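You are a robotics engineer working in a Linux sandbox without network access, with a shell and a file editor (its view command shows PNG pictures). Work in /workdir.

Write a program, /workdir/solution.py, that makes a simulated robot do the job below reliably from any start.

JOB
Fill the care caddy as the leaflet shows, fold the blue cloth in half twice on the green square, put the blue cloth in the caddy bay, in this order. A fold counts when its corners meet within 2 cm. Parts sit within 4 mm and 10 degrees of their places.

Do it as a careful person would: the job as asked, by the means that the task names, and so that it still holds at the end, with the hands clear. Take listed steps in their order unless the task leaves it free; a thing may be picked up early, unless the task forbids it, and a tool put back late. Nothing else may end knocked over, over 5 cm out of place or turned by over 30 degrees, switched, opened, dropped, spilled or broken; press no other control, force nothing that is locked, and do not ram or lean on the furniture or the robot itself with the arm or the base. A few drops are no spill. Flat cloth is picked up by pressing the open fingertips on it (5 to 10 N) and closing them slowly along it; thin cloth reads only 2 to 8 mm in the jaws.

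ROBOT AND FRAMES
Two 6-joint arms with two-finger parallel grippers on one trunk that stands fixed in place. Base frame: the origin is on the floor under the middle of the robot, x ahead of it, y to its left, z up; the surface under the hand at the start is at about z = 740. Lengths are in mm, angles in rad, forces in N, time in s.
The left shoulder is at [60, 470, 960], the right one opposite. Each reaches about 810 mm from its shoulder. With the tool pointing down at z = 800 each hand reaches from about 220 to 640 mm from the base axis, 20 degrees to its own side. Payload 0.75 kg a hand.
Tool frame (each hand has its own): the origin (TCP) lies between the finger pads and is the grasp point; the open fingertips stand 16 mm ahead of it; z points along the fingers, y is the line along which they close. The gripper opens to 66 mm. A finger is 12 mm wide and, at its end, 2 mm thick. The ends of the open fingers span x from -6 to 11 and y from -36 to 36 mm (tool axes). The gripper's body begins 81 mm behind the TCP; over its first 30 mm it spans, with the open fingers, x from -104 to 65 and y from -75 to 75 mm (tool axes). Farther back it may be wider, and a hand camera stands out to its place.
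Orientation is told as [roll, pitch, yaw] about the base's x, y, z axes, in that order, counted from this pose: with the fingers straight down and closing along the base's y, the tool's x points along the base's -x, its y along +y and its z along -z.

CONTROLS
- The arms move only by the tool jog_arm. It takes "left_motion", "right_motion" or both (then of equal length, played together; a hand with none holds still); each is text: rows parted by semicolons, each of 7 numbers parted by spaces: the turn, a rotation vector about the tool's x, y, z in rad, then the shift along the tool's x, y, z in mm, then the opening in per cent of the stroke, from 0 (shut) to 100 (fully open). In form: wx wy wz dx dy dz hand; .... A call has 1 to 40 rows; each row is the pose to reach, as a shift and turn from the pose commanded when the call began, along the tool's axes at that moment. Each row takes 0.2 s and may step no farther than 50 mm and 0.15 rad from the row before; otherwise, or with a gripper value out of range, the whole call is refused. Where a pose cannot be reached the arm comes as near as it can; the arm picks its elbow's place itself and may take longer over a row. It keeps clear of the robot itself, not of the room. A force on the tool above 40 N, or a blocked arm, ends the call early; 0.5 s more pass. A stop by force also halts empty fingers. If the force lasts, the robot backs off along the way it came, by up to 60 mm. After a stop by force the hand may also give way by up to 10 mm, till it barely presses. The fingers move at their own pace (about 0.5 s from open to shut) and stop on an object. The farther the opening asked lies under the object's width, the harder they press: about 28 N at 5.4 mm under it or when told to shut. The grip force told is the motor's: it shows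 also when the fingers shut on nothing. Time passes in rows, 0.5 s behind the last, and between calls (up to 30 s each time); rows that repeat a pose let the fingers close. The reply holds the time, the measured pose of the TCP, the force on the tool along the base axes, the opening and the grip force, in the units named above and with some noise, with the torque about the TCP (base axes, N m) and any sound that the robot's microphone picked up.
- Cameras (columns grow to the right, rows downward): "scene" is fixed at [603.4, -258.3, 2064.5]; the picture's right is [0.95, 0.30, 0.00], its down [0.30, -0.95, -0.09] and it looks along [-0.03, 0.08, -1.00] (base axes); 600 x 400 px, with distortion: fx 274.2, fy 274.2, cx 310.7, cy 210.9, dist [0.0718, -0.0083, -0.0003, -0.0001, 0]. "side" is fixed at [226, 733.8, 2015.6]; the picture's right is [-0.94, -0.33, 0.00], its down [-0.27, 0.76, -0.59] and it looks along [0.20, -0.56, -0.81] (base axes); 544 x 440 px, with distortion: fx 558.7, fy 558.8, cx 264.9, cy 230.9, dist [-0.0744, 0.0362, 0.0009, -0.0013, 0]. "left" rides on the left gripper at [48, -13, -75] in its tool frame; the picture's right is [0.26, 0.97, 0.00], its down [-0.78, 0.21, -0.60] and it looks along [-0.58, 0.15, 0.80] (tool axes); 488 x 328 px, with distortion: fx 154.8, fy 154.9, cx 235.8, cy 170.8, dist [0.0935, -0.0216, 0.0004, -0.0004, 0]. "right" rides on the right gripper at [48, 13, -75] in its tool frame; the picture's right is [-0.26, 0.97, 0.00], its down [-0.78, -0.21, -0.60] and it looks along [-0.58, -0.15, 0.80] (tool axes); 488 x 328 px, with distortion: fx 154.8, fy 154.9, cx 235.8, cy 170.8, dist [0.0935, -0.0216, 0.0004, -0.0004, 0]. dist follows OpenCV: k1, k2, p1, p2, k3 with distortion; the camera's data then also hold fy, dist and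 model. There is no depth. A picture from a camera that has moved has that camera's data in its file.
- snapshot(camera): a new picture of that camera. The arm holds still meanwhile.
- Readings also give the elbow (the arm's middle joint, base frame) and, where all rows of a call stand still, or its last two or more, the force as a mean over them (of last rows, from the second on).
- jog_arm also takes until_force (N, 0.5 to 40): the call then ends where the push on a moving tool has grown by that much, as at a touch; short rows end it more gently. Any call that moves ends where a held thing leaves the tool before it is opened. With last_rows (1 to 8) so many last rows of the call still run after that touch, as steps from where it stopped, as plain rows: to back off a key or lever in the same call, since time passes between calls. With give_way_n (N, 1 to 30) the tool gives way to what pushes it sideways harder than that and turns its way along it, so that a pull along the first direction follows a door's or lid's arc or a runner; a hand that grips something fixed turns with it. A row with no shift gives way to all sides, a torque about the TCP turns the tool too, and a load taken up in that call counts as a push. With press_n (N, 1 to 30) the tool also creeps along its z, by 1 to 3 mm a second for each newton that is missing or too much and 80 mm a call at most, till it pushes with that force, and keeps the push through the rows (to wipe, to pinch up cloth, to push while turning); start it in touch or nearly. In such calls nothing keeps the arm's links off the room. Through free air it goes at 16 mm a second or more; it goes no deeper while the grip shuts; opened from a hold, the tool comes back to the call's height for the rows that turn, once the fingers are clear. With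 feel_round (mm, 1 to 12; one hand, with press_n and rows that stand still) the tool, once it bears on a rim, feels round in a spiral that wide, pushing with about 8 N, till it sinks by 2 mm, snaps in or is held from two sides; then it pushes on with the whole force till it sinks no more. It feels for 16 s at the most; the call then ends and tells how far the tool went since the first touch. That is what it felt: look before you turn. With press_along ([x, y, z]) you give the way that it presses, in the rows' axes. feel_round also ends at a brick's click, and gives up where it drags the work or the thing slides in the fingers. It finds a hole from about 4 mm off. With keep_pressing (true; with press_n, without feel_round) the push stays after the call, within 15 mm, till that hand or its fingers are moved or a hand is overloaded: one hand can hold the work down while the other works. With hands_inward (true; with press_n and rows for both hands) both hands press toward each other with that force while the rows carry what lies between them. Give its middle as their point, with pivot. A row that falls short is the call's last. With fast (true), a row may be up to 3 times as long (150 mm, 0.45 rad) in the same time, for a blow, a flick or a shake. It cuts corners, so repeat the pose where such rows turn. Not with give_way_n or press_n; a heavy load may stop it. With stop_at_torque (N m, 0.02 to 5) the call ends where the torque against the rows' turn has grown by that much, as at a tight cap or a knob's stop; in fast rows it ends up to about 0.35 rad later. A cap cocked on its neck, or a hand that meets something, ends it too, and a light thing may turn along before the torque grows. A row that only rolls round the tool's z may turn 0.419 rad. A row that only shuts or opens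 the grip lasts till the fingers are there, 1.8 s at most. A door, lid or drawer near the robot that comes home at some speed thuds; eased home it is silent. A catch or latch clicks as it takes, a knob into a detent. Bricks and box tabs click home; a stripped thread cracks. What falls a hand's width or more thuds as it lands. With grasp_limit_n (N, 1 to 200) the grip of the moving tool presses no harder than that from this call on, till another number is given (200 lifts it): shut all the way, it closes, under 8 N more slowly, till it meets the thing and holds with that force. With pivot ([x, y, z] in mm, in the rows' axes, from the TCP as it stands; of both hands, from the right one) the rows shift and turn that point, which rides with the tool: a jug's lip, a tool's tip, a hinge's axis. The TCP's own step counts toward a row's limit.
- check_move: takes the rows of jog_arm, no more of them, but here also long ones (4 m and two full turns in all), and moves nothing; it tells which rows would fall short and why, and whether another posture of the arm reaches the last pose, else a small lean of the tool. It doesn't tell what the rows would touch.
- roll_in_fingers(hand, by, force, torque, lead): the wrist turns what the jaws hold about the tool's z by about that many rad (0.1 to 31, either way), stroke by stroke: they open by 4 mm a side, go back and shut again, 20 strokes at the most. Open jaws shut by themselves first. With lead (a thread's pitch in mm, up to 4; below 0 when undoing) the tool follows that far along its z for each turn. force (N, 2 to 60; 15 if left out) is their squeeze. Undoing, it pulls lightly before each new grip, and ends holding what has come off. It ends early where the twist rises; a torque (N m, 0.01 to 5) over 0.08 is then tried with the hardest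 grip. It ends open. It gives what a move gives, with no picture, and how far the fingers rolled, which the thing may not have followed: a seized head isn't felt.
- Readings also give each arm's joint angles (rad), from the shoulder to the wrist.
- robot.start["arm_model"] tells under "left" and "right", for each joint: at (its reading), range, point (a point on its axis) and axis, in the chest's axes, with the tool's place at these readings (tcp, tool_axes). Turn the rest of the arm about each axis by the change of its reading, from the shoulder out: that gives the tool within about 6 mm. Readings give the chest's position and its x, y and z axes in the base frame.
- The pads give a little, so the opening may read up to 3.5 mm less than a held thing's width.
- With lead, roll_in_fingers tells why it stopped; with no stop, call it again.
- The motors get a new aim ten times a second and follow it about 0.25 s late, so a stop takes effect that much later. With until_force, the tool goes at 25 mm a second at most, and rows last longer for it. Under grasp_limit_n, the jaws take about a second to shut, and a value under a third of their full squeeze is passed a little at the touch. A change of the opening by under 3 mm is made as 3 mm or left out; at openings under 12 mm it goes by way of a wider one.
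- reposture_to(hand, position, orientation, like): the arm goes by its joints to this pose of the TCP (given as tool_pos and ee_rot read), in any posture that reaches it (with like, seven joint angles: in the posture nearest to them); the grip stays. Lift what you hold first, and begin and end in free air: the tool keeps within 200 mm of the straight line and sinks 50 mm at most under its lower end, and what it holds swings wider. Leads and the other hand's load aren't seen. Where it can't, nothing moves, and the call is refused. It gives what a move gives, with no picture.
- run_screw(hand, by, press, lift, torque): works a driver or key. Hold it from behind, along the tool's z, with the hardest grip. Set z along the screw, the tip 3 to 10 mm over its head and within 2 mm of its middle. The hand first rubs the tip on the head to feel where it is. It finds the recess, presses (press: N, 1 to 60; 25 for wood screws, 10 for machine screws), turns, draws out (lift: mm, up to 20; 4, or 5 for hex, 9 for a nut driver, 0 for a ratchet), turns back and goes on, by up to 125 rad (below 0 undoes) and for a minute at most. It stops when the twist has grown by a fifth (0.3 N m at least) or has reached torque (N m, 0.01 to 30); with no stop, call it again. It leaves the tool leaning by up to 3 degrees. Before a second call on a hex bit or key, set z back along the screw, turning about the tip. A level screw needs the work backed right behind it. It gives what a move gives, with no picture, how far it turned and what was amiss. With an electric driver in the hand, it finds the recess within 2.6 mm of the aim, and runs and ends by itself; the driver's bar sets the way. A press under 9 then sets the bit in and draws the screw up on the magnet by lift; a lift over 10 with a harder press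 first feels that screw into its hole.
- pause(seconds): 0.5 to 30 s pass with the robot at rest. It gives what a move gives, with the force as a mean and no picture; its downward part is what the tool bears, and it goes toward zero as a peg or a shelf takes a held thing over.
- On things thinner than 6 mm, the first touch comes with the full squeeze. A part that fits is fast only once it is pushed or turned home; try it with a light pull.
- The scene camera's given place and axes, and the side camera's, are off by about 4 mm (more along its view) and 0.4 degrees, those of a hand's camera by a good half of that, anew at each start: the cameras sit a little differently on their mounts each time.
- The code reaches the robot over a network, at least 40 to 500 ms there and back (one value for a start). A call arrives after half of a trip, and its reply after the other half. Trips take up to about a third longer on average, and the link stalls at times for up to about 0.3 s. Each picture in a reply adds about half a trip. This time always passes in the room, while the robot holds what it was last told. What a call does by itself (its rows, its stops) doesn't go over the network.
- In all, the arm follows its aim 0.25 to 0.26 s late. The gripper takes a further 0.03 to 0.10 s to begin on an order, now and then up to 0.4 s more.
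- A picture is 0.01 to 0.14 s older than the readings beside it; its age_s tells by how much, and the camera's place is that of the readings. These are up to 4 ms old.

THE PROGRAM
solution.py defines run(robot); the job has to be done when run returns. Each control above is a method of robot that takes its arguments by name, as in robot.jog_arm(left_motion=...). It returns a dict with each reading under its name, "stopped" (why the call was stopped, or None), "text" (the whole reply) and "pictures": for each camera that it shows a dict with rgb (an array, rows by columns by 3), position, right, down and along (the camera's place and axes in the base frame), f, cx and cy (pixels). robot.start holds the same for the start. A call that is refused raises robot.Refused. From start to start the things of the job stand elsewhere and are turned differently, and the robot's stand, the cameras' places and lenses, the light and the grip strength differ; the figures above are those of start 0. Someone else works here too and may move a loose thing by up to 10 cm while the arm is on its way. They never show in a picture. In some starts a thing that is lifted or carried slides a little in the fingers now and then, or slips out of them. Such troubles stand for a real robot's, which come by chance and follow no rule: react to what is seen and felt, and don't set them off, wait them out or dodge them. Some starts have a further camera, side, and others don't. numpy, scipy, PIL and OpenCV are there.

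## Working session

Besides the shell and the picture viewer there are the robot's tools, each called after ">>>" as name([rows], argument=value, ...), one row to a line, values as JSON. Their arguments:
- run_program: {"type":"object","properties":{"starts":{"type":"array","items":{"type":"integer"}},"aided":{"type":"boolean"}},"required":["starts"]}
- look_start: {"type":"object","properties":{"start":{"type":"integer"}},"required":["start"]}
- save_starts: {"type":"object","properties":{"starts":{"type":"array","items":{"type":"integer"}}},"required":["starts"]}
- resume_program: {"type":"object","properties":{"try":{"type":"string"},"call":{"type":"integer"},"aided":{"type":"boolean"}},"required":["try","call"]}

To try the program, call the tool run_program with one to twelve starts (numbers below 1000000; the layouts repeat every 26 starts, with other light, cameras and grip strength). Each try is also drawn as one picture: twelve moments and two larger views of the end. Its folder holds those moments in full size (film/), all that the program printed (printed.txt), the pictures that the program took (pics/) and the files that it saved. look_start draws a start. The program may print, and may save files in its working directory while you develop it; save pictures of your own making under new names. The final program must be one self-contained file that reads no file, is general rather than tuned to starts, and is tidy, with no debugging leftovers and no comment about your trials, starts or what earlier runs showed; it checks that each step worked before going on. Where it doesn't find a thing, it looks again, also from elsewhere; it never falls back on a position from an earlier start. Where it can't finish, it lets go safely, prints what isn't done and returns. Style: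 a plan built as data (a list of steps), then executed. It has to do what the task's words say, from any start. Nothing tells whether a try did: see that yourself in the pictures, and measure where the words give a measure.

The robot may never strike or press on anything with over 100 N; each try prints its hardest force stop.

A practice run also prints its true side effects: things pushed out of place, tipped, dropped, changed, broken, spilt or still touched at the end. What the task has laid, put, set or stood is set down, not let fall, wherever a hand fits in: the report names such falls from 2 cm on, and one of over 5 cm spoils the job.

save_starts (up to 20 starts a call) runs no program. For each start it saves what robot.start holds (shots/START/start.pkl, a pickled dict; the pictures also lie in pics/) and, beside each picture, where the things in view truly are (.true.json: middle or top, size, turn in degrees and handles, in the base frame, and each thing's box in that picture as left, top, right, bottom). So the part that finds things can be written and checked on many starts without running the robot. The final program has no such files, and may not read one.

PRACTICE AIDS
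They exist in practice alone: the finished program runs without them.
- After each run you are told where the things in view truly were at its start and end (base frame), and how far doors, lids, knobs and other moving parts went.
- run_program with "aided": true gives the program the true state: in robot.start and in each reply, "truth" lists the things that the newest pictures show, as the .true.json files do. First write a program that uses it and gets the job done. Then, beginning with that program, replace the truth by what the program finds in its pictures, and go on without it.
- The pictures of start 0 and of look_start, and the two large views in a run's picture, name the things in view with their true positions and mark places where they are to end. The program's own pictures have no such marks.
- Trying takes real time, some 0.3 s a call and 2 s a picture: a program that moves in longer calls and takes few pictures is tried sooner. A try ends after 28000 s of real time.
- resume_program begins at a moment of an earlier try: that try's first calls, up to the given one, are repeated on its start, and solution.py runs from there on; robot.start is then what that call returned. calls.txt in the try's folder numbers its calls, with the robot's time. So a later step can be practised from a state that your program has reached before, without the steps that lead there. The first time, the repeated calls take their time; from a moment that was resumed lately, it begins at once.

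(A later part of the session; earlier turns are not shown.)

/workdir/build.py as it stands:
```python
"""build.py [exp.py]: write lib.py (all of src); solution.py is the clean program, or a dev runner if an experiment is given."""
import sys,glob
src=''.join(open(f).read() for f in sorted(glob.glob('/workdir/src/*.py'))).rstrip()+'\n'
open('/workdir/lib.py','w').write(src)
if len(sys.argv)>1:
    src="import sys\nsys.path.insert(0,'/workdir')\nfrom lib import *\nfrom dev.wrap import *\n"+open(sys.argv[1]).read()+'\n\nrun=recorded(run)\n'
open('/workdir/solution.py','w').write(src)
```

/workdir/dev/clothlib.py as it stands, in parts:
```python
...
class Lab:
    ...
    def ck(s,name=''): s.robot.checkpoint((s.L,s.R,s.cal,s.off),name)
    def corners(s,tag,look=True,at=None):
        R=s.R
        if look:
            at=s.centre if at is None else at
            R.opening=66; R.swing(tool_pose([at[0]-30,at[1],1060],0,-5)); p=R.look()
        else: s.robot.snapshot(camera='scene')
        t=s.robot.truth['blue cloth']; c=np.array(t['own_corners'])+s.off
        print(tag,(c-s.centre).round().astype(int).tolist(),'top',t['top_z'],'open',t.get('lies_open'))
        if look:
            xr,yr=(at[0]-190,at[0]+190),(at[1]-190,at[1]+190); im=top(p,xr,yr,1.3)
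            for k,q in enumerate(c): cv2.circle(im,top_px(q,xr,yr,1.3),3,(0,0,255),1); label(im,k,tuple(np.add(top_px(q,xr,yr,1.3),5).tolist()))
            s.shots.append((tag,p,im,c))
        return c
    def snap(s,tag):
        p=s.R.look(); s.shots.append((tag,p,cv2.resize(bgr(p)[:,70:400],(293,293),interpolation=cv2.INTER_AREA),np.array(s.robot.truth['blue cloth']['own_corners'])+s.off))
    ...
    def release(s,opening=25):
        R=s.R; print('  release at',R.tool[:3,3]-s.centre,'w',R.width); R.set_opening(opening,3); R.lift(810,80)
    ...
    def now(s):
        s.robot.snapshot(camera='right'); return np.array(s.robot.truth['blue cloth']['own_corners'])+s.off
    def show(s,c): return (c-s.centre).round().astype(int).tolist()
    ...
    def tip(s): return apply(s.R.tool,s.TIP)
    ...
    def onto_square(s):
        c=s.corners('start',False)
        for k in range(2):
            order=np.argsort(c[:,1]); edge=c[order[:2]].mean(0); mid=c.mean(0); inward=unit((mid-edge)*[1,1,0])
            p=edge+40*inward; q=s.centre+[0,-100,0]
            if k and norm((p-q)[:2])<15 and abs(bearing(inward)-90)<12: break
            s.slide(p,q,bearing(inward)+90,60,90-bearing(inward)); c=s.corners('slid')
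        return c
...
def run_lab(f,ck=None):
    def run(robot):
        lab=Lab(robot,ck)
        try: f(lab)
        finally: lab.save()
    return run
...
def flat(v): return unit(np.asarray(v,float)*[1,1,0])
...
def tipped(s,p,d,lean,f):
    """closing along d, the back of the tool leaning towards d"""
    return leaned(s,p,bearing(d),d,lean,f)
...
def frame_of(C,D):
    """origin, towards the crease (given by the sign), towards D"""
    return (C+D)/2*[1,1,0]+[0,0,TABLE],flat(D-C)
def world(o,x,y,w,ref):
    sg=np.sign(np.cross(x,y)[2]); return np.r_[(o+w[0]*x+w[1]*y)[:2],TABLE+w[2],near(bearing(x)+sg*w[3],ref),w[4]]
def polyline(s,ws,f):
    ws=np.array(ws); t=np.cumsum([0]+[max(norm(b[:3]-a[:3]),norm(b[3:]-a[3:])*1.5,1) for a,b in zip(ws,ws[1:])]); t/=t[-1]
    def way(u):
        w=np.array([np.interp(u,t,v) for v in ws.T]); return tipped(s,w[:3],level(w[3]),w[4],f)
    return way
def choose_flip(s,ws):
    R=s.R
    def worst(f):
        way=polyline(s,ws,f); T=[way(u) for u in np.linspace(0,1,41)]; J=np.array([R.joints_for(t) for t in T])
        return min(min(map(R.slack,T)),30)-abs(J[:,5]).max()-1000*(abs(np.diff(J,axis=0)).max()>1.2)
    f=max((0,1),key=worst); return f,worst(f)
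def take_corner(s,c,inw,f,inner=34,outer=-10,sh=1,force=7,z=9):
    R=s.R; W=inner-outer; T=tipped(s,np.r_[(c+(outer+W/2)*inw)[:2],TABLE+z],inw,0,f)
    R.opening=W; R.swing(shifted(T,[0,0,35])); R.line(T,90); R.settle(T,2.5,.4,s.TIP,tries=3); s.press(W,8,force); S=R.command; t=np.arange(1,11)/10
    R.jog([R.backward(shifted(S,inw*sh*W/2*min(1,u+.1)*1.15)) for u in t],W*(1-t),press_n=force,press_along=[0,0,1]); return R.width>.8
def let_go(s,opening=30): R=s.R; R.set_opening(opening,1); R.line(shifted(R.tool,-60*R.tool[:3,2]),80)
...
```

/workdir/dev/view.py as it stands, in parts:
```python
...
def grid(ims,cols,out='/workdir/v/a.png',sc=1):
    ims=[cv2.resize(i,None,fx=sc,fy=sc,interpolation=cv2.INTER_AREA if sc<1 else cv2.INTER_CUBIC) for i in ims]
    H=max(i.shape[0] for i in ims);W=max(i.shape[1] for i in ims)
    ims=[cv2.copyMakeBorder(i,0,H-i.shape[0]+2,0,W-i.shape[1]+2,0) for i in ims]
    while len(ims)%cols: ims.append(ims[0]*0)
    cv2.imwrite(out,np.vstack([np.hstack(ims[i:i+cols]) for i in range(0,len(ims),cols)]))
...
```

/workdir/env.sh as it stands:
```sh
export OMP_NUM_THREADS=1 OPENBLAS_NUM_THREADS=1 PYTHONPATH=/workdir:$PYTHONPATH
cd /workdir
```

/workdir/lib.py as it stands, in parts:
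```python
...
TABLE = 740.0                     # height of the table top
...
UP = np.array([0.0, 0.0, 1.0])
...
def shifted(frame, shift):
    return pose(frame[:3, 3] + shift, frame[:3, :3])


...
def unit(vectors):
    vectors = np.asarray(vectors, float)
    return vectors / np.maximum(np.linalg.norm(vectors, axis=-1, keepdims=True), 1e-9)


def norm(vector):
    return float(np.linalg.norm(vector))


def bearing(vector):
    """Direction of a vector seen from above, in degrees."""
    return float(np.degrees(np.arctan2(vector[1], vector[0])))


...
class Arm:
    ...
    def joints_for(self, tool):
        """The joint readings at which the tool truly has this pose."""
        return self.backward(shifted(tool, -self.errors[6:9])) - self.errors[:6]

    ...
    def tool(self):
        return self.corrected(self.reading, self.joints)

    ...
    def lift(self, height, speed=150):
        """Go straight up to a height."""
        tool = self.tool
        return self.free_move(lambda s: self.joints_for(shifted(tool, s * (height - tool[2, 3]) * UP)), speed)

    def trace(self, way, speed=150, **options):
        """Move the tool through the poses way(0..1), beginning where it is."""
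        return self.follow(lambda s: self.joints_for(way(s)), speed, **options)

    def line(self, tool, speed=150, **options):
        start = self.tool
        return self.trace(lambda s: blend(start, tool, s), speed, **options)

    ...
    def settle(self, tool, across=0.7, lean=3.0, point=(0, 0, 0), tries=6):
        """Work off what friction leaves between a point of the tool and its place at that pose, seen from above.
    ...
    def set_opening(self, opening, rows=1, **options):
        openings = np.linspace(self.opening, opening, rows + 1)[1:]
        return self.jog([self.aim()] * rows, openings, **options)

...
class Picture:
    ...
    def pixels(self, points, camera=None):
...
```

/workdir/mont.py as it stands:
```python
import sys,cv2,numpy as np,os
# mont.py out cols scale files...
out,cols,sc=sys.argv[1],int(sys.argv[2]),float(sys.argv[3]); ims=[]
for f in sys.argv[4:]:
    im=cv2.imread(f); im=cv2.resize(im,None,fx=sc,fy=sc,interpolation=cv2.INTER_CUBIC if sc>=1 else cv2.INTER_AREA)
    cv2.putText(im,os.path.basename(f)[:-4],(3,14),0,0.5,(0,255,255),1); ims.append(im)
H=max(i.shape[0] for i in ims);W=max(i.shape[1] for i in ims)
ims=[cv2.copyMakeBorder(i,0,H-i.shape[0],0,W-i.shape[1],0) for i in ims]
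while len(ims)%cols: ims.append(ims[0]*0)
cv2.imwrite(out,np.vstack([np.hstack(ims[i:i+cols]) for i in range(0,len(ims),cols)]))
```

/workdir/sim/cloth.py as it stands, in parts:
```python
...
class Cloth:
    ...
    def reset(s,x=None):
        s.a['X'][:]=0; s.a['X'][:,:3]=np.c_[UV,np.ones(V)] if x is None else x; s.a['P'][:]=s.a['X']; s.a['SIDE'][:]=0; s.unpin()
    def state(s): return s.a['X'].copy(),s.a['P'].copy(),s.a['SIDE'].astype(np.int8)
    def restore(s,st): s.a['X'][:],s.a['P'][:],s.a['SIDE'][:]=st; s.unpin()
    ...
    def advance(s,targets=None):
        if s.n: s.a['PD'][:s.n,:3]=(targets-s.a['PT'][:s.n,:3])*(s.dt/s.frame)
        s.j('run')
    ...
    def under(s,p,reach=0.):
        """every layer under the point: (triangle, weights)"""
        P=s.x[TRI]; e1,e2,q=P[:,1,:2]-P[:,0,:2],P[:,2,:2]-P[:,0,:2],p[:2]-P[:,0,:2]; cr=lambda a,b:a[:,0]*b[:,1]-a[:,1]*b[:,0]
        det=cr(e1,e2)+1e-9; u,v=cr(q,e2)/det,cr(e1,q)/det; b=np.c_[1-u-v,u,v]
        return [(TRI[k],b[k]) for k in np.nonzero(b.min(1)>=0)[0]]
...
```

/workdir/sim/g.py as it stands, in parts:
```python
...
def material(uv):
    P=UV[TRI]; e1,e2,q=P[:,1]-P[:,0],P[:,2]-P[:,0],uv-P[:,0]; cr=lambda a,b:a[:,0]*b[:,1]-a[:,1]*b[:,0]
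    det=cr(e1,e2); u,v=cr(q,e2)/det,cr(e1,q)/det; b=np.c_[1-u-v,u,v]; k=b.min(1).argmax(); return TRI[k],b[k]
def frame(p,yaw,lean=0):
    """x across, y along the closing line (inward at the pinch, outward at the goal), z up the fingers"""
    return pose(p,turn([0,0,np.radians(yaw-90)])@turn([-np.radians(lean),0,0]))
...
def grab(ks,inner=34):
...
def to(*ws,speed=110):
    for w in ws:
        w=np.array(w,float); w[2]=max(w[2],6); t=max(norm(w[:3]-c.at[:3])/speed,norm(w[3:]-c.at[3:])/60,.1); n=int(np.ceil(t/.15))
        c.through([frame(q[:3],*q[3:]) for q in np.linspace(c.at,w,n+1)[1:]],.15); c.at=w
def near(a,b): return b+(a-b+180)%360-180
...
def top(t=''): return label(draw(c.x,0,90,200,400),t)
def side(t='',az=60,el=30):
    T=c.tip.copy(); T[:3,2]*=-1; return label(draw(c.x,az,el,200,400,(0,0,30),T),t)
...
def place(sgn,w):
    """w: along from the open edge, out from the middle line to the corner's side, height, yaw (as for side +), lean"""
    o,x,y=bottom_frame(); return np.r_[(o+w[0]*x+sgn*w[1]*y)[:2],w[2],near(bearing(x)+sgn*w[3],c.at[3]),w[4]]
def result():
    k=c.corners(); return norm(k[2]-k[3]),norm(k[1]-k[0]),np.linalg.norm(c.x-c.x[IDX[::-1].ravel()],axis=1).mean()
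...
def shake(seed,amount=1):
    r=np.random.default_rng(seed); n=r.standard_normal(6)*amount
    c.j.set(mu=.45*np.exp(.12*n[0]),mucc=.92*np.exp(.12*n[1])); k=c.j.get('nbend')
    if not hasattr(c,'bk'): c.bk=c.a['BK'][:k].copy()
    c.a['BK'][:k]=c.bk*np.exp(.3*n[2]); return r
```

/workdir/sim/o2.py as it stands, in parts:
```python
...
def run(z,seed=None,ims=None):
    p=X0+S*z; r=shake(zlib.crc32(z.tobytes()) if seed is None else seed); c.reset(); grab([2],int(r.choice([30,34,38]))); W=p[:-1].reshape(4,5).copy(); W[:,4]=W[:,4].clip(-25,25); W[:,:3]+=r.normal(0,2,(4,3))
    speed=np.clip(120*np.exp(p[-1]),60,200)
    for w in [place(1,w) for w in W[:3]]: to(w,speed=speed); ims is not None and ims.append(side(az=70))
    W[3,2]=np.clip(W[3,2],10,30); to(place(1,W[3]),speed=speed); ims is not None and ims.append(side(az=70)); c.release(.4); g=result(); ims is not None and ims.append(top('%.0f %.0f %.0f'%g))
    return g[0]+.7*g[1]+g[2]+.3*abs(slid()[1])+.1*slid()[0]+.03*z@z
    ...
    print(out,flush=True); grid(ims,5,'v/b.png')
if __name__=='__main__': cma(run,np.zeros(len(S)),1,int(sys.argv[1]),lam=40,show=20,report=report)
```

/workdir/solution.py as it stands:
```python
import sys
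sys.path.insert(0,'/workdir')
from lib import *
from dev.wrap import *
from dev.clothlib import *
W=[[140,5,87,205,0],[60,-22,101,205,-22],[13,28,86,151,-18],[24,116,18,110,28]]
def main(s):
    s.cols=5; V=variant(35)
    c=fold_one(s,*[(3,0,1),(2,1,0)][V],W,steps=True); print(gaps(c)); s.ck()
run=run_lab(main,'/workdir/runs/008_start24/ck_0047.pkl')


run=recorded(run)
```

>>> resume_program(try="008_start24", call=47, aided=true)

```text
start 24: the program ran to its end; ended at 162 s after 7 calls; force stops 0; side effects: none; picture: runs/036_start24/film.png
truly, at the start (base frame, mm): grease tub middle [373.0, 199.0, 764.0], turned 75.0 degrees; oil bottle middle [365.0, 24.0, 785.0], turned -178.0 degrees; red nozzle brush middle [331.0, -69.0, 793.0], turned -57.0 degrees; yellow nozzle brush middle [345.0, -159.0, 793.0], turned -97.0 degrees; purple nozzle brush middle [284.0, -88.0, 793.0], turned -58.0 degrees; grease tub lid middle [318.0, 100.0, 746.0], turned 104.0 degrees; oil bottle cap middle [329.0, -208.0, 749.0], turned 140.0 degrees; blue cloth middle [506.0, -219.0, 741.0], its own corners [[357.0, -76.0, 741.0], [363.0, -357.0, 741.0], [646.0, -356.0, 741.0], [641.0, -76.0, 743.0]], 100% lying open; green square top [577.0, -565.0, 740.0], turned 90.0 degrees; caddy bay top [512.0, 50.0, 744.0], turned 90.0 degrees; care caddy middle [512.0, 105.0, 750.0], turned -90.0 degrees; caddy leaflet middle [747.0, 32.0, 873.0], turned -91.0 degrees
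truly, at the end (base frame, mm): grease tub middle [373.0, 199.0, 764.0], turned 75.0 degrees; oil bottle middle [365.0, 24.0, 785.0], turned -178.0 degrees; red nozzle brush middle [331.0, -69.0, 793.0], turned -57.0 degrees; yellow nozzle brush middle [345.0, -159.0, 793.0], turned -97.0 degrees; purple nozzle brush middle [284.0, -88.0, 793.0], turned -58.0 degrees; grease tub lid middle [318.0, 100.0, 746.0], turned 104.0 degrees; oil bottle cap middle [328.0, -212.0, 749.0], turned -88.0 degrees; blue cloth middle [458.0, -479.0, 741.0], its own corners [[314.0, -332.0, 741.0], [314.0, -614.0, 741.0], [588.0, -609.0, 741.0], [598.0, -343.0, 743.0]], 100% lying open; green square top [577.0, -565.0, 740.0], turned 90.0 degrees; caddy bay top [512.0, 50.0, 744.0], turned 90.0 degrees; fuse carton middle [562.0, 663.0, 750.0], turned -96.0 degrees; white spares box right front ear middle [480.0, 770.0, 741.0], turned to -0.0 degrees (shut 90.0, open 0.0); care caddy middle [512.0, 105.0, 750.0], turned -90.0 degrees; filter cartridge middle [652.0, 668.0, 750.0], turned -90.0 degrees
truly, parts that move: white spares box right front ear turns from 90 (shut) to 0 (open) degrees: -0 at the start, -0 to -0 on the way, -0 at the end
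 w 0.2 slack 28
  release at [ 122.6 -120.1   16.2] w 0.2
Traceback (most recent call last):
  File "/workdir/dev/clothlib.py", line 99, in run
    try: f(lab)
         ~^^^^^
  File "solution.py", line 9, in main
    c=fold_one(s,*[(3,0,1),(2,1,0)][V],W,steps=True); print(gaps(c)); s.ck()
                                                            ~~~~^^^
  File "/workdir/dev/clothlib.py", line 174, in gaps
    def gaps(c,pairs=((3,0),(2,1))): return 'GAPS '+' '.join(str((c[a]-c[b]).round()) for a,b in pairs)
                                                    ~~~~~~~~^^^^^^^^^^^^^^^^^^^^^^^^^^^^^^^^^^^^^^^^^^^
  File "/workdir/dev/clothlib.py", line 174, in <genexpr>
    def gaps(c,pairs=((3,0),(2,1))): return 'GAPS '+' '.join(str((c[a]-c[b]).round()) for a,b in pairs)
                                                                  ~^^^
TypeError: 'NoneType' object is not subscriptable

During handling of the above exception, another exception occurred:

Traceback (most recent call last):
  File "/workdir/dev/wrap.py", line 25, in g
    try: f(r)
         ~^^^
  File "/workdir/dev/clothlib.py", line 100, in run
    finally: lab.save()
             ~~~~~~~~^^
  File "/workdir/dev/clothlib.py", line 107, in _save
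    def _save(s): grid([label(enh(im),t) for t,p,im,c in s.shots],getattr(s,'cols',5),'shots.png'); pickle.dump(s.shots,open('shots.pkl','wb'))
                  ~~~~^^^^^^^^^^^^^^^^^^^^^^^^^^^^^^^^^^^^^^^^^^^^^^^^^^^^^^^^^^^^^^^^^^^^^^^^^^^^
  File "/workdir/dev/view.py", line 5, in grid
    H=max(i.shape[0] for i in ims);W=max(i.shape[1] for i in ims)
ValueError: max() iterable argument is empty
calls 7 wall 21 cpu 1
```

```bash
. /workdir/env.sh; python mont.py v/b.png 1 .85 runs/035_start24/shots.png runs/036_start24/shots.png
```

```text
[ WARN:0@0.020] global loadsave.cpp:275 findDecoder imread_('runs/036_start24/shots.png'): can't open/read file: check file path/integrity
Traceback (most recent call last):
  File "/workdir/mont.py", line 5, in <module>
    im=cv2.imread(f); im=cv2.resize(im,None,fx=sc,fy=sc,interpolation=cv2.INTER_CUBIC if sc>=1 else cv2.INTER_AREA)
                         ~~~~~~~~~~^^^^^^^^^^^^^^^^^^^^^^^^^^^^^^^^^^^^^^^^^^^^^^^^^^^^^^^^^^^^^^^^^^^^^^^^^^^^^^^^
cv2.error: OpenCV(4.12.0) /io/opencv/modules/imgproc/src/resize.cpp:4208: error: (-215:Assertion failed) !ssize.empty() in function 'resize'
```

View /workdir/runs/035_start24/shots.png

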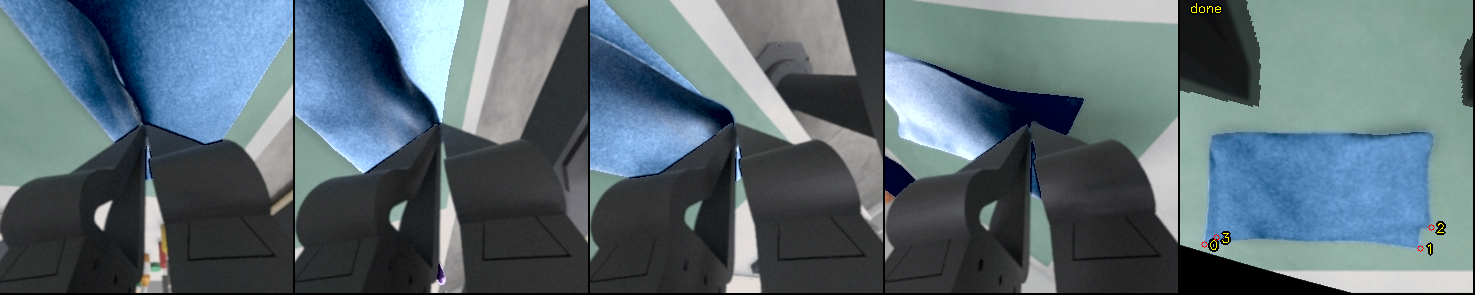

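```bash
. /workdir/env.sh; cat >> sim/g.py <<'E'
def grab_at(p,inw):
    """every layer under the inner finger at p is caught, with what lies outward of it stood up in the jaws"""
    hits=[];loc=[]; H=c.under(np.r_[p[:2],0]); H.sort(key=lambda h:h[1]@c.x[h[0],2]); a=np.array([-inw[1],inw[0]])
    for n,(tri,b) in enumerate(H):
        J=(UV[tri[1:]]-UV[tri[0]]).T@np.linalg.pinv((c.x[tri[1:],:2]-c.x[tri[0],:2]).T); q=b@UV[tri]
        for z in(0,10,20):
            for x in(-5,5):
                m=q+unit(J@-inw[:2])*z+unit(J@a)*x
                if abs(m).max()<=140: hits.append(material(m)); loc.append((z,n,x))
    if len(hits)<2: return False
    at=c.pin(*zip(*hits),k=.15); loc=np.array(loc,float); tip=np.r_[p[:2],2*len(H)]
    F=frame(tip,bearing(inw)); L0=(at-tip)@F[:3,:3]; L1=np.c_[-loc[:,2],2.3*(loc[:,1]-(len(H)-1)/2),loc[:,0]+1]
    for u in np.linspace(0,1,17)[1:]:
        th=u*np.pi/2; off=L1[:,1]; Lr=np.c_[L1[:,0],off*np.sin(th)-L1[:,2]*np.cos(th),L1[:,2]*np.sin(th)+off*np.cos(th)]; k=min(1,2*u)
        c.advance((L0*(1-k)+k*Lr)@F[:3,:3].T+tip)
    c.local=L1; c.tip=F; c.at=np.r_[tip,bearing(inw),0]; return len(H)
E
cat > sim/pool1.py <<'E'
from sim.g import *
import pickle,multiprocessing as mp
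W=np.array([[140,5,87,205,0],[60,-22,101,205,-22],[13,28,86,151,-18],[24,116,18,110,28.]])
def job(seed):
    r=shake(seed); c.reset(); grab([2],34); w=W.copy(); w[:,:3]+=r.normal(0,[[6],[6],[6],[5]],(4,3))
    for q in [place(1,q) for q in w[:3]]: to(q,speed=90)
    to(place(1,w[3])); c.release(.6); return seed,c.state(),result(),c.x[:,2].max()
R=mp.Pool(2).map(job,range(150)); print([(round(g[0]),round(g[1]),round(z)) for s,st,g,z in R[:25]])
R=[r for r in R if max(r[2])<14]; print(len(R)); pickle.dump(R,open('sim/pool1.pkl','wb'))
E
python sim/pool1.py
cat > sim/o3.py <<'E'
from sim.g import *
import pickle
POOL=pickle.load(open('/workdir/sim/pool1.pkl','rb'))
X0=np.array([170,60,90,150,0, 100,90,95,170,0, 45,60,60,200,0, 22,22,20,225,15, 0.])
S=np.array([30,30,25,25,12]*3+[6,6,4,15,10,.3])
def place2(o,u,v,w):
    sg=np.sign(np.cross(u,v)[2]); return np.r_[(o+w[0]*u+w[1]*v)[:2],w[2],near(bearing(u)+sg*w[3],c.at[3]),w[4]]
def gaps2():
    k=c.corners(); x=c.x; g=x.reshape(N,N,3)
    return np.linalg.norm(k[:,None,:2]-k[None,:,:2],axis=2).max(),norm((g[8,0]-g[8,-1])[:2]),np.linalg.norm((g-g[:,::-1])[...,:2],axis=2).mean()
def run(z,seed=None,ims=None):
    p=X0+S*z; seed=zlib.crc32(z.tobytes()) if seed is None else seed; s0,st,_,_=POOL[seed%len(POOL)]; shake(s0); r=np.random.default_rng(seed); c.restore(st)
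    k=c.corners()*[1,1,0]; a,b=(k[2]+k[3])/2,(k[0]+k[1])/2
    if END: a,b=b,a
    u=unit(a-b); v=np.cross(UP,u); v*=np.sign(v@(c.x.mean(0)-b)); inw=unit(v-u)
    if not grab_at(a+inw*r.uniform(33,41),inw): return 200
    W=p[:-1].reshape(4,5).copy(); W[:,4]=W[:,4].clip(-20,20); W[:,:3]+=r.normal(0,2,(4,3)); speed=np.clip(100*np.exp(p[-1]),60,200)
    for w in W[:3]: to(place2(b,u,v,w),speed=speed); ims is not None and ims.append(side(az=20))
    k=c.corners()*[1,1,0]; b2=(k[2]+k[3])/2 if END else (k[0]+k[1])/2
    W[3,2]=np.clip(W[3,2],14,32); to(place2(b2,u,v,W[3]),speed=speed); ims is not None and ims.append(side(az=20)); c.release(.5); g=gaps2(); ims is not None and ims.append(top('%.0f %.0f %.0f'%g))
    return g[0]+.6*g[1]+g[2]+.2*norm(b2-b)+.05*z@z
END=0
def report(z,best):
    pickle.dump(z,open('sim/o3.pkl','wb')); p=X0+S*z; ims=[]; W=p[:-1].reshape(4,5).copy(); W[:,4]=W[:,4].clip(-20,20); print(W.round().astype(int).tolist(),round(100*np.exp(p[-1])))
    out=[]
    for seed in range(8): run(z,seed,ims if seed<3 else None); out.append([round(v) for v in gaps2()])
    print(out,flush=True); grid(ims,5,'v/b.png')
if __name__=='__main__': report(np.zeros(len(S)),0); cma(run,np.zeros(len(S)),1,int(sys.argv[1]),lam=40,show=20,report=report)
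E
time python sim/o3.py 60
```

```text
[(7, 2, 15), (4, 4, 3), (4, 4, 3), (4, 4, 3), (7, 20, 18), (13, 4, 18), (6, 7, 8), (4, 12, 16), (3, 3, 3), (2, 3, 3), (4, 2, 12), (4, 5, 3), (5, 5, 6), (2, 2, 3), (2, 3, 3), (4, 4, 3), (4, 4, 3), (9, 18, 18), (5, 5, 3), (5, 12, 16), (4, 2, 13), (5, 6, 7), (2, 3, 7), (2, 2, 3), (2, 4, 9)]
137
[[170, 60, 90, 150, 0], [100, 90, 95, 170, 0], [45, 60, 60, 200, 0], [22, 22, 20, 225, 15]] 100
[[12, 9, 5], [10, 3, 2], [9, 3, 2], [11, 10, 6], [25, 12, 8], [13, 10, 7], [18, 4, 5], [12, 14, 8]]
it 20 best 9.4 median 22.0 sigma 0.73 t 141
[[186, 93, 82, 143, -9], [102, 126, 63, 168, -20], [46, 69, 47, 215, -11], [29, 29, 17, 215, 10]] 117
[[8, 2, 1], [5, 2, 1], [8, 6, 4], [7, 3, 2], [10, 10, 3], [9, 4, 2], [9, 17, 7], [7, 1, 1]]
it 40 best 5.3 median 12.4 sigma 0.41 t 271
[[171, 112, 98, 145, -16], [115, 99, 53, 177, -20], [46, 99, 64, 215, -9], [27, 32, 17, 217, 12]] 116
[[5, 0, 0], [6, 4, 2], [6, 5, 2], [6, 4, 2], [13, 5, 3], [8, 1, 2], [6, 2, 2], [5, 2, 1]]
it 60 best 5.2 median 9.1 sigma 0.34 t 402
[[166, 102, 87, 153, -13], [110, 101, 55, 180, -20], [52, 98, 51, 241, -7], [26, 29, 19, 225, 8]] 137
[[5, 0, 1], [6, 1, 1], [5, 1, 1], [5, 1, 1], [13, 4, 3], [8, 4, 2], [39, 52, 26], [5, 0, 0]]
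real	6m47.416s
user	13m8.503s
sys	0m0.453s
```

```bash
. /workdir/env.sh; python - <<'E'
s=open('dev/clothlib.py').read()
s=s.replace("def take_corner(s,c,inw,f,inner=34,outer=-10,sh=1,force=7,z=9):\n    R=s.R; W=inner-outer; T=tipped(s,np.r_[(c+(outer+W/2)*inw)[:2],TABLE+z],inw,0,f)",
"def take_corner(s,c,inw,f,inner=34,outer=-10,sh=1,force=7,z=9,tilt=2):\n    R=s.R; W=inner-outer; T=tipped(s,np.r_[(c+(outer+W/2)*inw)[:2],TABLE+z],inw,-tilt,f)")
s+='''
def carry(s,c0,inw,frame,W,tag,speed=85,inner=34,tilt=2,outer=-10,track=None,snap=False):
    R=s.R; o,x,y=frame; ws=[np.r_[c0+inner*inw,bearing(inw),-tilt]]
    for w in W: ws.append(world(o,x,y,w,ws[-1][3]))
    rel=lambda c:np.round([(c-o)@x,(c-o)@y,c[:,2]-TABLE]).T.astype(int)[s.order].tolist()
    f,sl=choose_flip(s,ws); ok=take_corner(s,c0,inw,f,inner,outer,tilt=tilt,z=8+tilt); w0=R.width
    if not ok: print(tag,'EMPTY',w0); s.release(40); return None
    ws[0][:3]=s.tip(); R.trace(polyline(s,ws[:-1],f),speed)
    if snap: s.snap(tag)
    c=s.now(); print(tag,'w',w0,R.width,'slack %.0f'%sl,'high',rel(c)); o2,x2,y2=track(c)
    way=polyline(s,[ws[-2],world(o2,x2,y2,W[-1],ws[-2][3])],f); R.trace(way,speed); R.settle(way(1),2,3,s.TIP,tries=2)
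    c=s.now(); print('   tip',np.round([(s.tip()-o)@x,(s.tip()-o)@y,s.tip()[2]-TABLE]).astype(int),'held',rel(c))
    let_go(s); c=s.corners(tag+' done',quiet=True); print('   end',rel(c),'top',s.robot.truth['blue cloth']['top_z']-TABLE); return c
def name_corners(s):
    c=s.now(); far=np.argsort(-c[:,0]); A,B=sorted(far[:2],key=lambda k:-c[k,1]); D,C=sorted(far[2:],key=lambda k:-c[k,1]); s.order=[A,D,B,C]; return c
def first_fold(s,W,**kw):
    for t in range(2):
        c=name_corners(s); A,D,B,C=s.order
        def fr(c): o,y=frame_of(c[C],c[D]); return o,np.cross(y,UP),y
        c=carry(s,c[A],flat(c[C]-c[A]),fr(c),W,'one',track=fr,**kw)
        if c is not None: print('   GAP1 %.0f %.0f'%(norm((c[A]-c[D])[:2]),norm((c[B]-c[C])[:2]))); return c
def second_fold(s,W,**kw):
    A,D,B,C=s.order
    for t in range(2):
        c=s.now(); u=flat(c[D]-c[C]); v=np.cross(u,UP); inw=unit(v-u); fr=lambda c:((c[B]+c[C])/2*[1,1,0]+[0,0,TABLE],u,v)
        c=carry(s,(c[A]+c[D])/2,inw,fr(c),W,'two',track=fr,**{'inner':37,'outer':-16,'tilt':4,**kw})
        if c is not None: print('   GAP2 %.0f'%np.linalg.norm(c[:,None,:2]-c[None,:,:2],axis=2).max()); return c
'''
s=s.replace("def corners(s,tag,look=True,at=None):","def corners(s,tag,look=True,at=None,quiet=False):").replace("        print(tag,(c-s.centre)","        quiet or print(tag,(c-s.centre)")
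open('dev/clothlib.py','w').write(s)
E
cat > exp/cloth16.py <<'E'
from dev.clothlib import *
W1=[[140,5,87,205,0],[56,-22,101,205,-22],[6,30,86,151,-18],[18,128,16,115,25]]
W2=[[175,90,90,148,-8],[105,100,70,172,-12],[46,75,52,212,-8],[22,24,19,220,15]]
def main(s):
    s.cols=2; s.onto_square(); s.ck('flat')
    first_fold(s,W1); s.ck('one'); second_fold(s,W2); s.ck('two')
run=run_lab(main)
E
python build.py exp/cloth16.py; python - <<'E'
import json
for k in range(26):
    t={x['name']:x for x in (lambda j:j if isinstance(j,list) else j.get('things',j))(json.load(open(f'/workdir/shots/{k}/pics/'+[f for f in __import__('os').listdir(f'/workdir/shots/{k}/pics') if 'scene' in f and 'true' in f][0])))}
    print(k,[int(v) for v in t['care caddy']['centre'][:2]],end='; ')
E
```

```text
0 [512, 155]; 1 [462, 155]; 2 [512, 105]; 3 [512, 5]; 4 [512, 105]; 5 [512, 105]; 6 [562, 55]; 7 [562, 105]; 8 [562, 155]; 9 [462, 155]; 10 [512, 5]; 11 [512, 105]; 12 [512, 55]; 13 [512, 105]; 14 [512, 105]; 15 [512, 105]; 16 [512, 105]; 17 [512, 105]; 18 [512, 105]; 19 [562, 55]; 20 [512, 105]; 21 [512, 105]; 22 [512, 55]; 23 [512, 105]; 24 [512, 105]; 25 [512, 105]; 
```

>>> run_program(starts=[1,5,18,19], aided=true)

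```text
start 1: the program ran to its end; ended at 205 s after 79 calls; force stops 0; side effects: none; picture: runs/037_start1/film.png
truly, at the start (base frame, mm): grease tub middle [318.0, 280.0, 764.0], turned 23.0 degrees; oil bottle middle [314.0, 113.0, 785.0], turned -151.0 degrees; red nozzle brush middle [277.0, -146.0, 793.0], turned -61.0 degrees; yellow nozzle brush middle [325.0, -76.0, 793.0], turned -124.0 degrees; purple nozzle brush middle [327.0, 33.0, 793.0], turned -76.0 degrees; grease tub lid middle [275.0, 195.0, 746.0], turned 81.0 degrees; oil bottle cap middle [294.0, -17.0, 749.0], turned 88.0 degrees; blue cloth middle [452.0, -188.0, 741.0], its own corners [[265.0, -106.0, 741.0], [363.0, -365.0, 741.0], [630.0, -271.0, 741.0], [529.0, -8.0, 743.0]], 100% lying open; green square top [527.0, -515.0, 740.0], turned 90.0 degrees; caddy bay top [462.0, 100.0, 744.0], turned 90.0 degrees; care caddy middle [462.0, 155.0, 750.0], turned -90.0 degrees
truly, at the end (base frame, mm): grease tub middle [318.0, 280.0, 764.0], turned 23.0 degrees; oil bottle middle [314.0, 113.0, 785.0], turned -151.0 degrees; red nozzle brush middle [277.0, -146.0, 793.0], turned -61.0 degrees; yellow nozzle brush middle [325.0, -76.0, 793.0], turned -124.0 degrees; purple nozzle brush middle [327.0, 33.0, 793.0], turned -76.0 degrees; grease tub lid middle [275.0, 195.0, 746.0], turned 81.0 degrees; oil bottle cap middle [294.0, -17.0, 749.0], turned 88.0 degrees; blue cloth middle [338.0, -505.0, 748.0], its own corners [[267.0, -372.0, 741.0], [301.0, -601.0, 741.0], [267.0, -594.0, 741.0], [281.0, -576.0, 758.0]], 40% lying open; green square top [527.0, -515.0, 740.0], turned 90.0 degrees; caddy bay top [462.0, 100.0, 744.0], turned 90.0 degrees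; seal tin middle [422.0, 717.0, 750.0], turned -78.0 degrees; care caddy middle [462.0, 155.0, 750.0], turned -90.0 degrees; white spares box right front ear middle [430.0, 820.0, 741.0], turned to -0.0 degrees (shut 90.0, open 0.0)
truly, parts that move: white spares box right front ear turns from 90 (shut) to 0 (open) degrees: -0 at the start, -0 to -0 on the way, -0 at the end
calibrated on 17 pictures; 85% of the left camera's edges fit, 75% of the right camera's edges fit
== checkpoint 39 calibrated
start [[-176, 367, 1], [-78, 108, 1], [189, 202, 1], [88, 465, 3]] top 745.0 open 1.0
  slide z 760.8 757.4 tilt -0.4 miss [ 4.2  5.4 -0.4] [-4.5  4.1  9.3]
slid [[-162, 137, 1], [-138, -142, 1], [143, -123, 1], [118, 157, 3]] top 743.0 open 1.0
== checkpoint 50 flat
one w 1.8 1.8 slack 28 high [[11, 34, 103], [6, 147, 1], [77, -196, 1], [6, -133, 1]]
   tip [ 25 134  19] held [[22, 143, 33], [7, 152, 1], [-33, -118, 1], [1, -128, 1]]
   end [[4, 157, 2], [7, 152, 1], [-33, -118, 1], [1, -128, 1]] top 19.0
   GAP1 5 36
== checkpoint 65 one
two w 1.8 1.8 slack 22 high [[52, 74, 63], [236, 3, 5], [8, -18, 1], [-3, 16, 1]]
   tip [26 22 27] held [[28, 18, 29], [228, -3, 1], [7, -18, 1], [-2, 15, 1]]
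   end [[24, -3, 18], [228, -4, 1], [7, -18, 1], [-2, 15, 1]] top 41.0
   GAP2 232
== checkpoint 79 two
calls 79 wall 168 cpu 9

start 5: the program ran to its end; ended at 197 s after 74 calls; force stops 0; side effects: none; picture: runs/037_start5/film.png
truly, at the start (base frame, mm): grease tub middle [310.0, 216.0, 764.0], turned 100.0 degrees; oil bottle middle [394.0, -87.0, 785.0], turned 147.0 degrees; red nozzle brush middle [308.0, -87.0, 793.0], turned -75.0 degrees; yellow nozzle brush middle [391.0, -194.0, 793.0], turned -64.0 degrees; purple nozzle brush middle [361.0, 33.0, 793.0], turned -57.0 degrees; grease tub lid middle [294.0, 75.0, 746.0], turned 90.0 degrees; oil bottle cap middle [338.0, -228.0, 749.0], turned 133.0 degrees; blue cloth middle [576.0, -182.0, 741.0], its own corners [[425.0, -46.0, 751.0], [438.0, -324.0, 741.0], [720.0, -314.0, 741.0], [704.0, -33.0, 743.0]], 100% lying open; green square top [577.0, -565.0, 740.0], turned 90.0 degrees; caddy bay top [512.0, 50.0, 744.0], turned 90.0 degrees; care caddy middle [512.0, 105.0, 750.0], turned -90.0 degrees
truly, at the end (base frame, mm): grease tub middle [310.0, 216.0, 764.0], turned 100.0 degrees; oil bottle middle [394.0, -87.0, 785.0], turned 147.0 degrees; red nozzle brush middle [308.0, -87.0, 793.0], turned -75.0 degrees; yellow nozzle brush middle [391.0, -194.0, 793.0], turned -64.0 degrees; purple nozzle brush middle [361.0, 33.0, 793.0], turned -57.0 degrees; grease tub lid middle [294.0, 75.0, 746.0], turned 90.0 degrees; oil bottle cap middle [338.0, -228.0, 749.0], turned 133.0 degrees; blue cloth middle [377.0, -504.0, 749.0], its own corners [[317.0, -427.0, 742.0], [320.0, -576.0, 741.0], [290.0, -552.0, 741.0], [309.0, -572.0, 756.0]], 35% lying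 open; green square top [577.0, -565.0, 740.0], turned 90.0 degrees; caddy bay top [512.0, 50.0, 744.0], turned 90.0 degrees; seal tin middle [472.0, 667.0, 750.0], turned -78.0 degrees; fuse carton middle [562.0, 663.0, 750.0], turned -96.0 degrees; white spares box right front ear middle [480.0, 770.0, 741.0], turned to -0.0 degrees (shut 90.0, open 0.0); filter cartridge middle [652.0, 668.0, 750.0], turned -90.0 degrees; care caddy middle [512.0, 105.0, 750.0], turned -90.0 degrees
truly, parts that move: white spares box right front ear turns from 90 (shut) to 0 (open) degrees: -0 at the start, -0 to -0 on the way, -0 at the end
calibrated on 17 pictures; 90% of the left camera's edges fit, 42% of the right camera's edges fit
== checkpoint 38 calibrated
start [[-26, 425, 11], [-13, 147, 1], [269, 157, 1], [253, 438, 3]] top 751.0 open 1.0
  slide z 762.0 754.4 tilt -0.1 miss [9.1 6.  2.5] [ 8.4  1.6 10.1]
slid [[-104, 162, 1], [-138, -117, 1], [141, -156, 1], [175, 124, 3]] top 743.0 open 1.0
== checkpoint 46 flat
one w 2.5 2.5 slack 22 high [[20, 29, 99], [11, 150, 1], [73, -189, 1], [8, -132, 1]]
   tip [ 30 136  17] held [[41, 133, 29], [13, 153, 1], [-27, -109, 1], [7, -129, 1]]
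   end [[28, 148, 17], [13, 153, 1], [-26, -109, 1], [7, -129, 1]] top 18.0
   GAP1 17 38
== checkpoint 60 one
two w 2.3 2.3 slack 16 high [[41, 81, 84], [149, -4, 1], [11, -17, 1], [-7, 15, 1]]
   tip [25 23 27] held [[11, 27, 53], [140, -8, 1], [11, -18, 1], [-8, 15, 1]]
   end [[-6, 4, 16], [139, -9, 2], [11, -18, 1], [-8, 15, 1]] top 40.0
   GAP2 149
== checkpoint 74 two
calls 74 wall 165 cpu 9

start 18: the program ran to its end; ended at 220 s after 80 calls; force stops 0; side effects: none; picture: runs/037_start18/film.png
truly, at the start (base frame, mm): grease tub middle [316.0, 222.0, 764.0], turned -99.0 degrees; oil bottle middle [379.0, -41.0, 785.0], turned 152.0 degrees; red nozzle brush middle [286.0, -123.0, 793.0], turned -121.0 degrees; yellow nozzle brush middle [343.0, -230.0, 793.0], turned -63.0 degrees; purple nozzle brush middle [282.0, -62.0, 793.0], turned -103.0 degrees; grease tub lid middle [363.0, 36.0, 746.0], turned 99.0 degrees; oil bottle cap middle [374.0, 186.0, 749.0], turned 131.0 degrees; blue cloth middle [495.0, -223.0, 741.0], its own corners [[364.0, -64.0, 741.0], [336.0, -344.0, 741.0], [618.0, -376.0, 741.0], [645.0, -97.0, 743.0]], 100% lying open; green square top [577.0, -565.0, 740.0], turned 90.0 degrees; caddy bay top [512.0, 50.0, 744.0], turned 90.0 degrees; care caddy middle [512.0, 105.0, 750.0], turned -90.0 degrees
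truly, at the end (base frame, mm): grease tub middle [316.0, 222.0, 764.0], turned -99.0 degrees; oil bottle middle [379.0, -41.0, 785.0], turned 152.0 degrees; red nozzle brush middle [286.0, -123.0, 793.0], turned -121.0 degrees; yellow nozzle brush middle [343.0, -230.0, 793.0], turned -63.0 degrees; purple nozzle brush middle [282.0, -62.0, 793.0], turned -103.0 degrees; grease tub lid middle [363.0, 36.0, 746.0], turned 99.0 degrees; oil bottle cap middle [374.0, 186.0, 749.0], turned 131.0 degrees; blue cloth middle [381.0, -473.0, 747.0], its own corners [[286.0, -331.0, 741.0], [303.0, -564.0, 741.0], [357.0, -585.0, 741.0], [363.0, -564.0, 755.0]], 41% lying open; green square top [577.0, -565.0, 740.0], turned 90.0 degrees; caddy bay top [512.0, 50.0, 744.0], turned 90.0 degrees; seal tin middle [472.0, 667.0, 750.0], turned -78.0 degrees; fuse carton middle [562.0, 663.0, 750.0], turned -96.0 degrees; white spares box right front ear middle [480.0, 770.0, 741.0], turned to -0.0 degrees (shut 90.0, open 0.0); filter cartridge middle [652.0, 668.0, 750.0], turned -90.0 degrees; care caddy middle [512.0, 105.0, 750.0], turned -90.0 degrees
truly, parts that move: white spares box right front ear turns from 90 (shut) to 0 (open) degrees: -0 at the start, -0 to -0 on the way, -0 at the end
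calibrated on 17 pictures; 85% of the left camera's edges fit, 70% of the right camera's edges fit
== checkpoint 38 calibrated
start [[-78, 404, 1], [-106, 124, 1], [176, 92, 1], [203, 371, 3]] top 743.0 open 1.0
  slide z 762.4 760.1 tilt -0.3 miss [5.2 3.7 0.5] [-7.1  3.9 11.1]
slid [[-134, 148, 1], [-136, -134, 1], [143, -142, 1], [148, 140, 3]] top 743.0 open 1.0
== checkpoint 47 flat
one w 2.0 1.8 slack 28 high [[16, 23, 96], [10, 150, 1], [121, -180, 1], [8, -131, 1]]
   tip [ 28 138  15] held [[24, 141, 26], [-1, 178, 1], [52, -123, 1], [-2, -103, 1]]
   end [[25, 148, 2], [-1, 178, 1], [52, -124, 1], [-2, -103, 1]] top 35.0
   GAP1 40 58
== checkpoint 65 one
two w 2.0 2.0 slack 26 high [[49, 77, 60], [238, -46, 1], [-10, 26, 1], [10, -28, 1]]
   tip [23 22 27] held [[24, 24, 28], [242, -48, 1], [-10, 26, 1], [10, -28, 1]]
   end [[11, 32, 15], [243, -48, 1], [-10, 26, 1], [10, -28, 1]] top 40.0
   GAP2 264
== checkpoint 80 two
calls 80 wall 183 cpu 9

start 19: the program ran to its end; ended at 200 s after 73 calls; force stops 0; side effects: none; picture: runs/037_start19/film.png
truly, at the start (base frame, mm): grease tub middle [412.0, 183.0, 764.0], turned -90.0 degrees; oil bottle middle [428.0, -117.0, 785.0], turned -178.0 degrees; red nozzle brush middle [384.0, -166.0, 793.0], turned -93.0 degrees; yellow nozzle brush middle [333.0, -296.0, 793.0], turned -54.0 degrees; purple nozzle brush middle [458.0, -160.0, 793.0], turned -97.0 degrees; grease tub lid middle [377.0, -13.0, 746.0], turned -131.0 degrees; oil bottle cap middle [388.0, -297.0, 749.0], turned -44.0 degrees; blue cloth middle [571.0, -283.0, 741.0], its own corners [[485.0, -97.0, 741.0], [387.0, -355.0, 741.0], [649.0, -462.0, 741.0], [748.0, -199.0, 743.0]], 100% lying open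; green square top [627.0, -615.0, 740.0], turned 90.0 degrees; caddy bay top [562.0, 0.0, 744.0], turned 90.0 degrees; care caddy middle [562.0, 55.0, 750.0], turned -90.0 degrees
truly, at the end (base frame, mm): grease tub middle [412.0, 183.0, 764.0], turned -90.0 degrees; oil bottle middle [428.0, -117.0, 785.0], turned -178.0 degrees; red nozzle brush middle [384.0, -166.0, 793.0], turned -93.0 degrees; yellow nozzle brush middle [328.0, -308.0, 750.0], turned -15.0 degrees; purple nozzle brush middle [458.0, -160.0, 793.0], turned -97.0 degrees; grease tub lid middle [377.0, -13.0, 746.0], turned -131.0 degrees; oil bottle cap middle [356.0, -318.0, 749.0], turned 32.0 degrees; blue cloth middle [415.0, -445.0, 747.0], its own corners [[398.0, -286.0, 741.0], [324.0, -545.0, 741.0], [332.0, -558.0, 742.0], [429.0, -334.0, 744.0]], 45% lying open; green square top [627.0, -615.0, 740.0], turned 90.0 degrees; caddy bay top [562.0, 0.0, 744.0], turned 90.0 degrees; seal tin middle [522.0, 617.0, 750.0], turned -78.0 degrees; fuse carton middle [612.0, 613.0, 750.0], turned -96.0 degrees; white spares box right front ear middle [530.0, 720.0, 741.0], turned to -0.0 degrees (shut 90.0, open 0.0)
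truly, parts that move: white spares box right front ear turns from 90 (shut) to 0 (open) degrees: -0 at the start, -0 to -0 on the way, -0 at the end; white spares box right side turns from 90 (shut) to 0 (open) degrees: -0 at the start, -0 to -0 on the way, -0 at the end
calibrated on 17 pictures; 85% of the left camera's edges fit, 85% of the right camera's edges fit
== checkpoint 37 calibrated
start [[-7, 385, 1], [-105, 127, 1], [157, 20, 1], [256, 283, 3]] top 746.0 open 1.0
  slide z 763.6 756.6 tilt -0.1 miss [6.7 6.6 0.4] [-7.2  5.1 11.5]
slid [[-127, 155, 1], [-141, -124, 1], [141, -142, 1], [153, 138, 3]] top 743.0 open 1.0
== checkpoint 45 flat
one w 2.0 2.0 slack 8 high [[12, 39, 101], [9, 148, 1], [80, -180, 1], [6, -133, 1]]
   tip [ 28 135  17] held [[32, 148, 30], [12, 206, 1], [-17, -84, 2], [-26, -73, 1]]
   end [[38, 158, 3], [12, 206, 1], [-17, -84, 2], [-26, -73, 1]] top 41.0
   GAP1 55 15
== checkpoint 58 one
two EMPTY 0.0
  release at [-76.9 168.2  18.2] w 0.0
two EMPTY 0.0
  release at [-70.  156.2  18. ] w 0.0
== checkpoint 73 two
calls 73 wall 168 cpu 9
```

```bash
. /workdir/env.sh; cat > exp/cloth17.py <<'E'
from dev.clothlib import *
TESTS=[(37,-14,4,1,7),(37,-14,4,0,7),(37,-14,1.5,1,7),(37,-14,7,1,7),(50,-12,3,1,7),(50,-12,3,0,7),(44,-12,3,1,13),(58,6,0,1,7),(58,6,0,0,7),(70,10,0,1,7),(70,10,0,0,12),(50,8,0,1,10),(50,8,0,0,10)]
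def main(s):
    R=s.R; s.cols=7; c=name_corners(s); A,D,B,C=3,0,2,1
    for n,(inner,outer,tilt,sh,force) in enumerate(TESTS):
        u=flat(c[D]-c[C]); inw=unit(np.cross(u,UP)-u); m=(c[A]+c[D])/2; W=inner-outer
        f=min((0,1),key=lambda f:abs(R.joints_for(tipped(s,m,inw,0,f))[5]))
        rel=lambda q,t:np.round([(q-t)@inw,(q-t)@np.cross(UP,inw),q[2]-t[2]]).astype(int).tolist()
        take_corner(s,m,inw,f,inner,outer,sh,force,9+tilt,tilt); w=R.width; z=s.tip()[2]-TABLE; t1=np.degrees(R.tool[:3,1]@inw*R.tool[2,1])
        R.line(shifted(R.tool,UP*34+inw*10),80); s.snap(f'{n}'); c1=s.shots[-1][3]; t=s.tip(); w1=R.width
        p_=s.shots[-1][1]; uu,v=p_.pixels(t); s.shots[-1]=(s.shots[-1][0],p_,cv2.resize(cv2.getRectSubPix(bgr(p_),(110,90),(float(uu),float(v-15))),None,fx=1.5,fy=1.5,interpolation=cv2.INTER_CUBIC),c1)
        print(n,TESTS[n],'A-D',rel(c[A],c[D])[:2],f'z {z:.1f} tilt {t1:.1f} w {w:.1f} {w1:.1f} A',rel(c1[A],t),'D',rel(c1[D],t))
        R.line(shifted(R.tool,-UP*20-inw*(10+(10 if w1>.8 else 0))),80); R.set_opening(W,2); R.lift(800,100); c=s.now()
        if norm(c[A]-c[D])>30: print('apart',s.show(c)); break
run=run_lab(main,'/workdir/runs/037_start1/ck_0065.pkl')
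E
python build.py exp/cloth17.py
```

```text
(no output)
```

>>> resume_program(try="037_start1", call=65, aided=true)

```text
start 1: the program ran to its end; ended at 284 s after 56 calls; force stops 0; side effects: none; picture: runs/038_start1/film.png
truly, at the start (base frame, mm): grease tub middle [318.0, 280.0, 764.0], turned 23.0 degrees; oil bottle middle [314.0, 113.0, 785.0], turned -151.0 degrees; red nozzle brush middle [277.0, -146.0, 793.0], turned -61.0 degrees; yellow nozzle brush middle [325.0, -76.0, 793.0], turned -124.0 degrees; purple nozzle brush middle [327.0, 33.0, 793.0], turned -76.0 degrees; grease tub lid middle [275.0, 195.0, 746.0], turned 81.0 degrees; oil bottle cap middle [294.0, -17.0, 749.0], turned 88.0 degrees; blue cloth middle [452.0, -188.0, 741.0], its own corners [[265.0, -106.0, 741.0], [363.0, -365.0, 741.0], [630.0, -271.0, 741.0], [529.0, -8.0, 743.0]], 100% lying open; green square top [527.0, -515.0, 740.0], turned 90.0 degrees; caddy bay top [462.0, 100.0, 744.0], turned 90.0 degrees; care caddy middle [462.0, 155.0, 750.0], turned -90.0 degrees
truly, at the end (base frame, mm): grease tub middle [318.0, 280.0, 764.0], turned 23.0 degrees; oil bottle middle [314.0, 113.0, 785.0], turned -151.0 degrees; red nozzle brush middle [277.0, -146.0, 793.0], turned -61.0 degrees; yellow nozzle brush middle [325.0, -76.0, 793.0], turned -124.0 degrees; purple nozzle brush middle [327.0, 33.0, 793.0], turned -76.0 degrees; grease tub lid middle [275.0, 195.0, 746.0], turned 81.0 degrees; oil bottle cap middle [294.0, -17.0, 749.0], turned 88.0 degrees; blue cloth middle [329.0, -384.0, 743.0], its own corners [[250.0, -263.0, 741.0], [297.0, -529.0, 741.0], [262.0, -525.0, 741.0], [303.0, -298.0, 764.0]], 55% lying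 open; green square top [527.0, -515.0, 740.0], turned 90.0 degrees; caddy bay top [462.0, 100.0, 744.0], turned 90.0 degrees; seal tin middle [422.0, 717.0, 750.0], turned -78.0 degrees; care caddy middle [462.0, 155.0, 750.0], turned -90.0 degrees; fuse carton middle [512.0, 713.0, 750.0], turned -96.0 degrees; filter cartridge middle [602.0, 718.0, 750.0], turned -90.0 degrees; white spares box right front ear middle [430.0, 820.0, 741.0], turned to -0.0 degrees (shut 90.0, open 0.0)
truly, parts that move: white spares box right front ear turns from 90 (shut) to 0 (open) degrees: -0 at the start, -0 to -0 on the way, -0 at the end
0 (37, -14, 4, 1, 7) A-D [-5, 1] z 2.4 tilt 4.0 w 3.1 2.8 A [0, 1, 4] D [0, 1, 2]
1 (37, -14, 4, 0, 7) A-D [-6, -1] z 2.5 tilt 4.0 w 3.1 2.8 A [0, 1, 5] D [0, 0, 3]
2 (37, -14, 1.5, 1, 7) A-D [-3, 1] z 2.4 tilt 1.8 w 3.1 3.1 A [0, -1, 0] D [0, -2, 14]
3 (37, -14, 7, 1, 7) A-D [10, 3] z 2.6 tilt 6.9 w 2.8 2.8 A [1, 0, 0] D [0, -4, 5]
4 (50, -12, 3, 1, 7) A-D [14, 3] z 2.2 tilt 2.9 w 2.4 2.4 A [0, -2, 6] D [0, -1, 5]
apart [[-188, 208, 1], [-141, -58, 1], [-176, -54, 1], [-135, 173, 24]]
calls 56 wall 138 cpu 1
```

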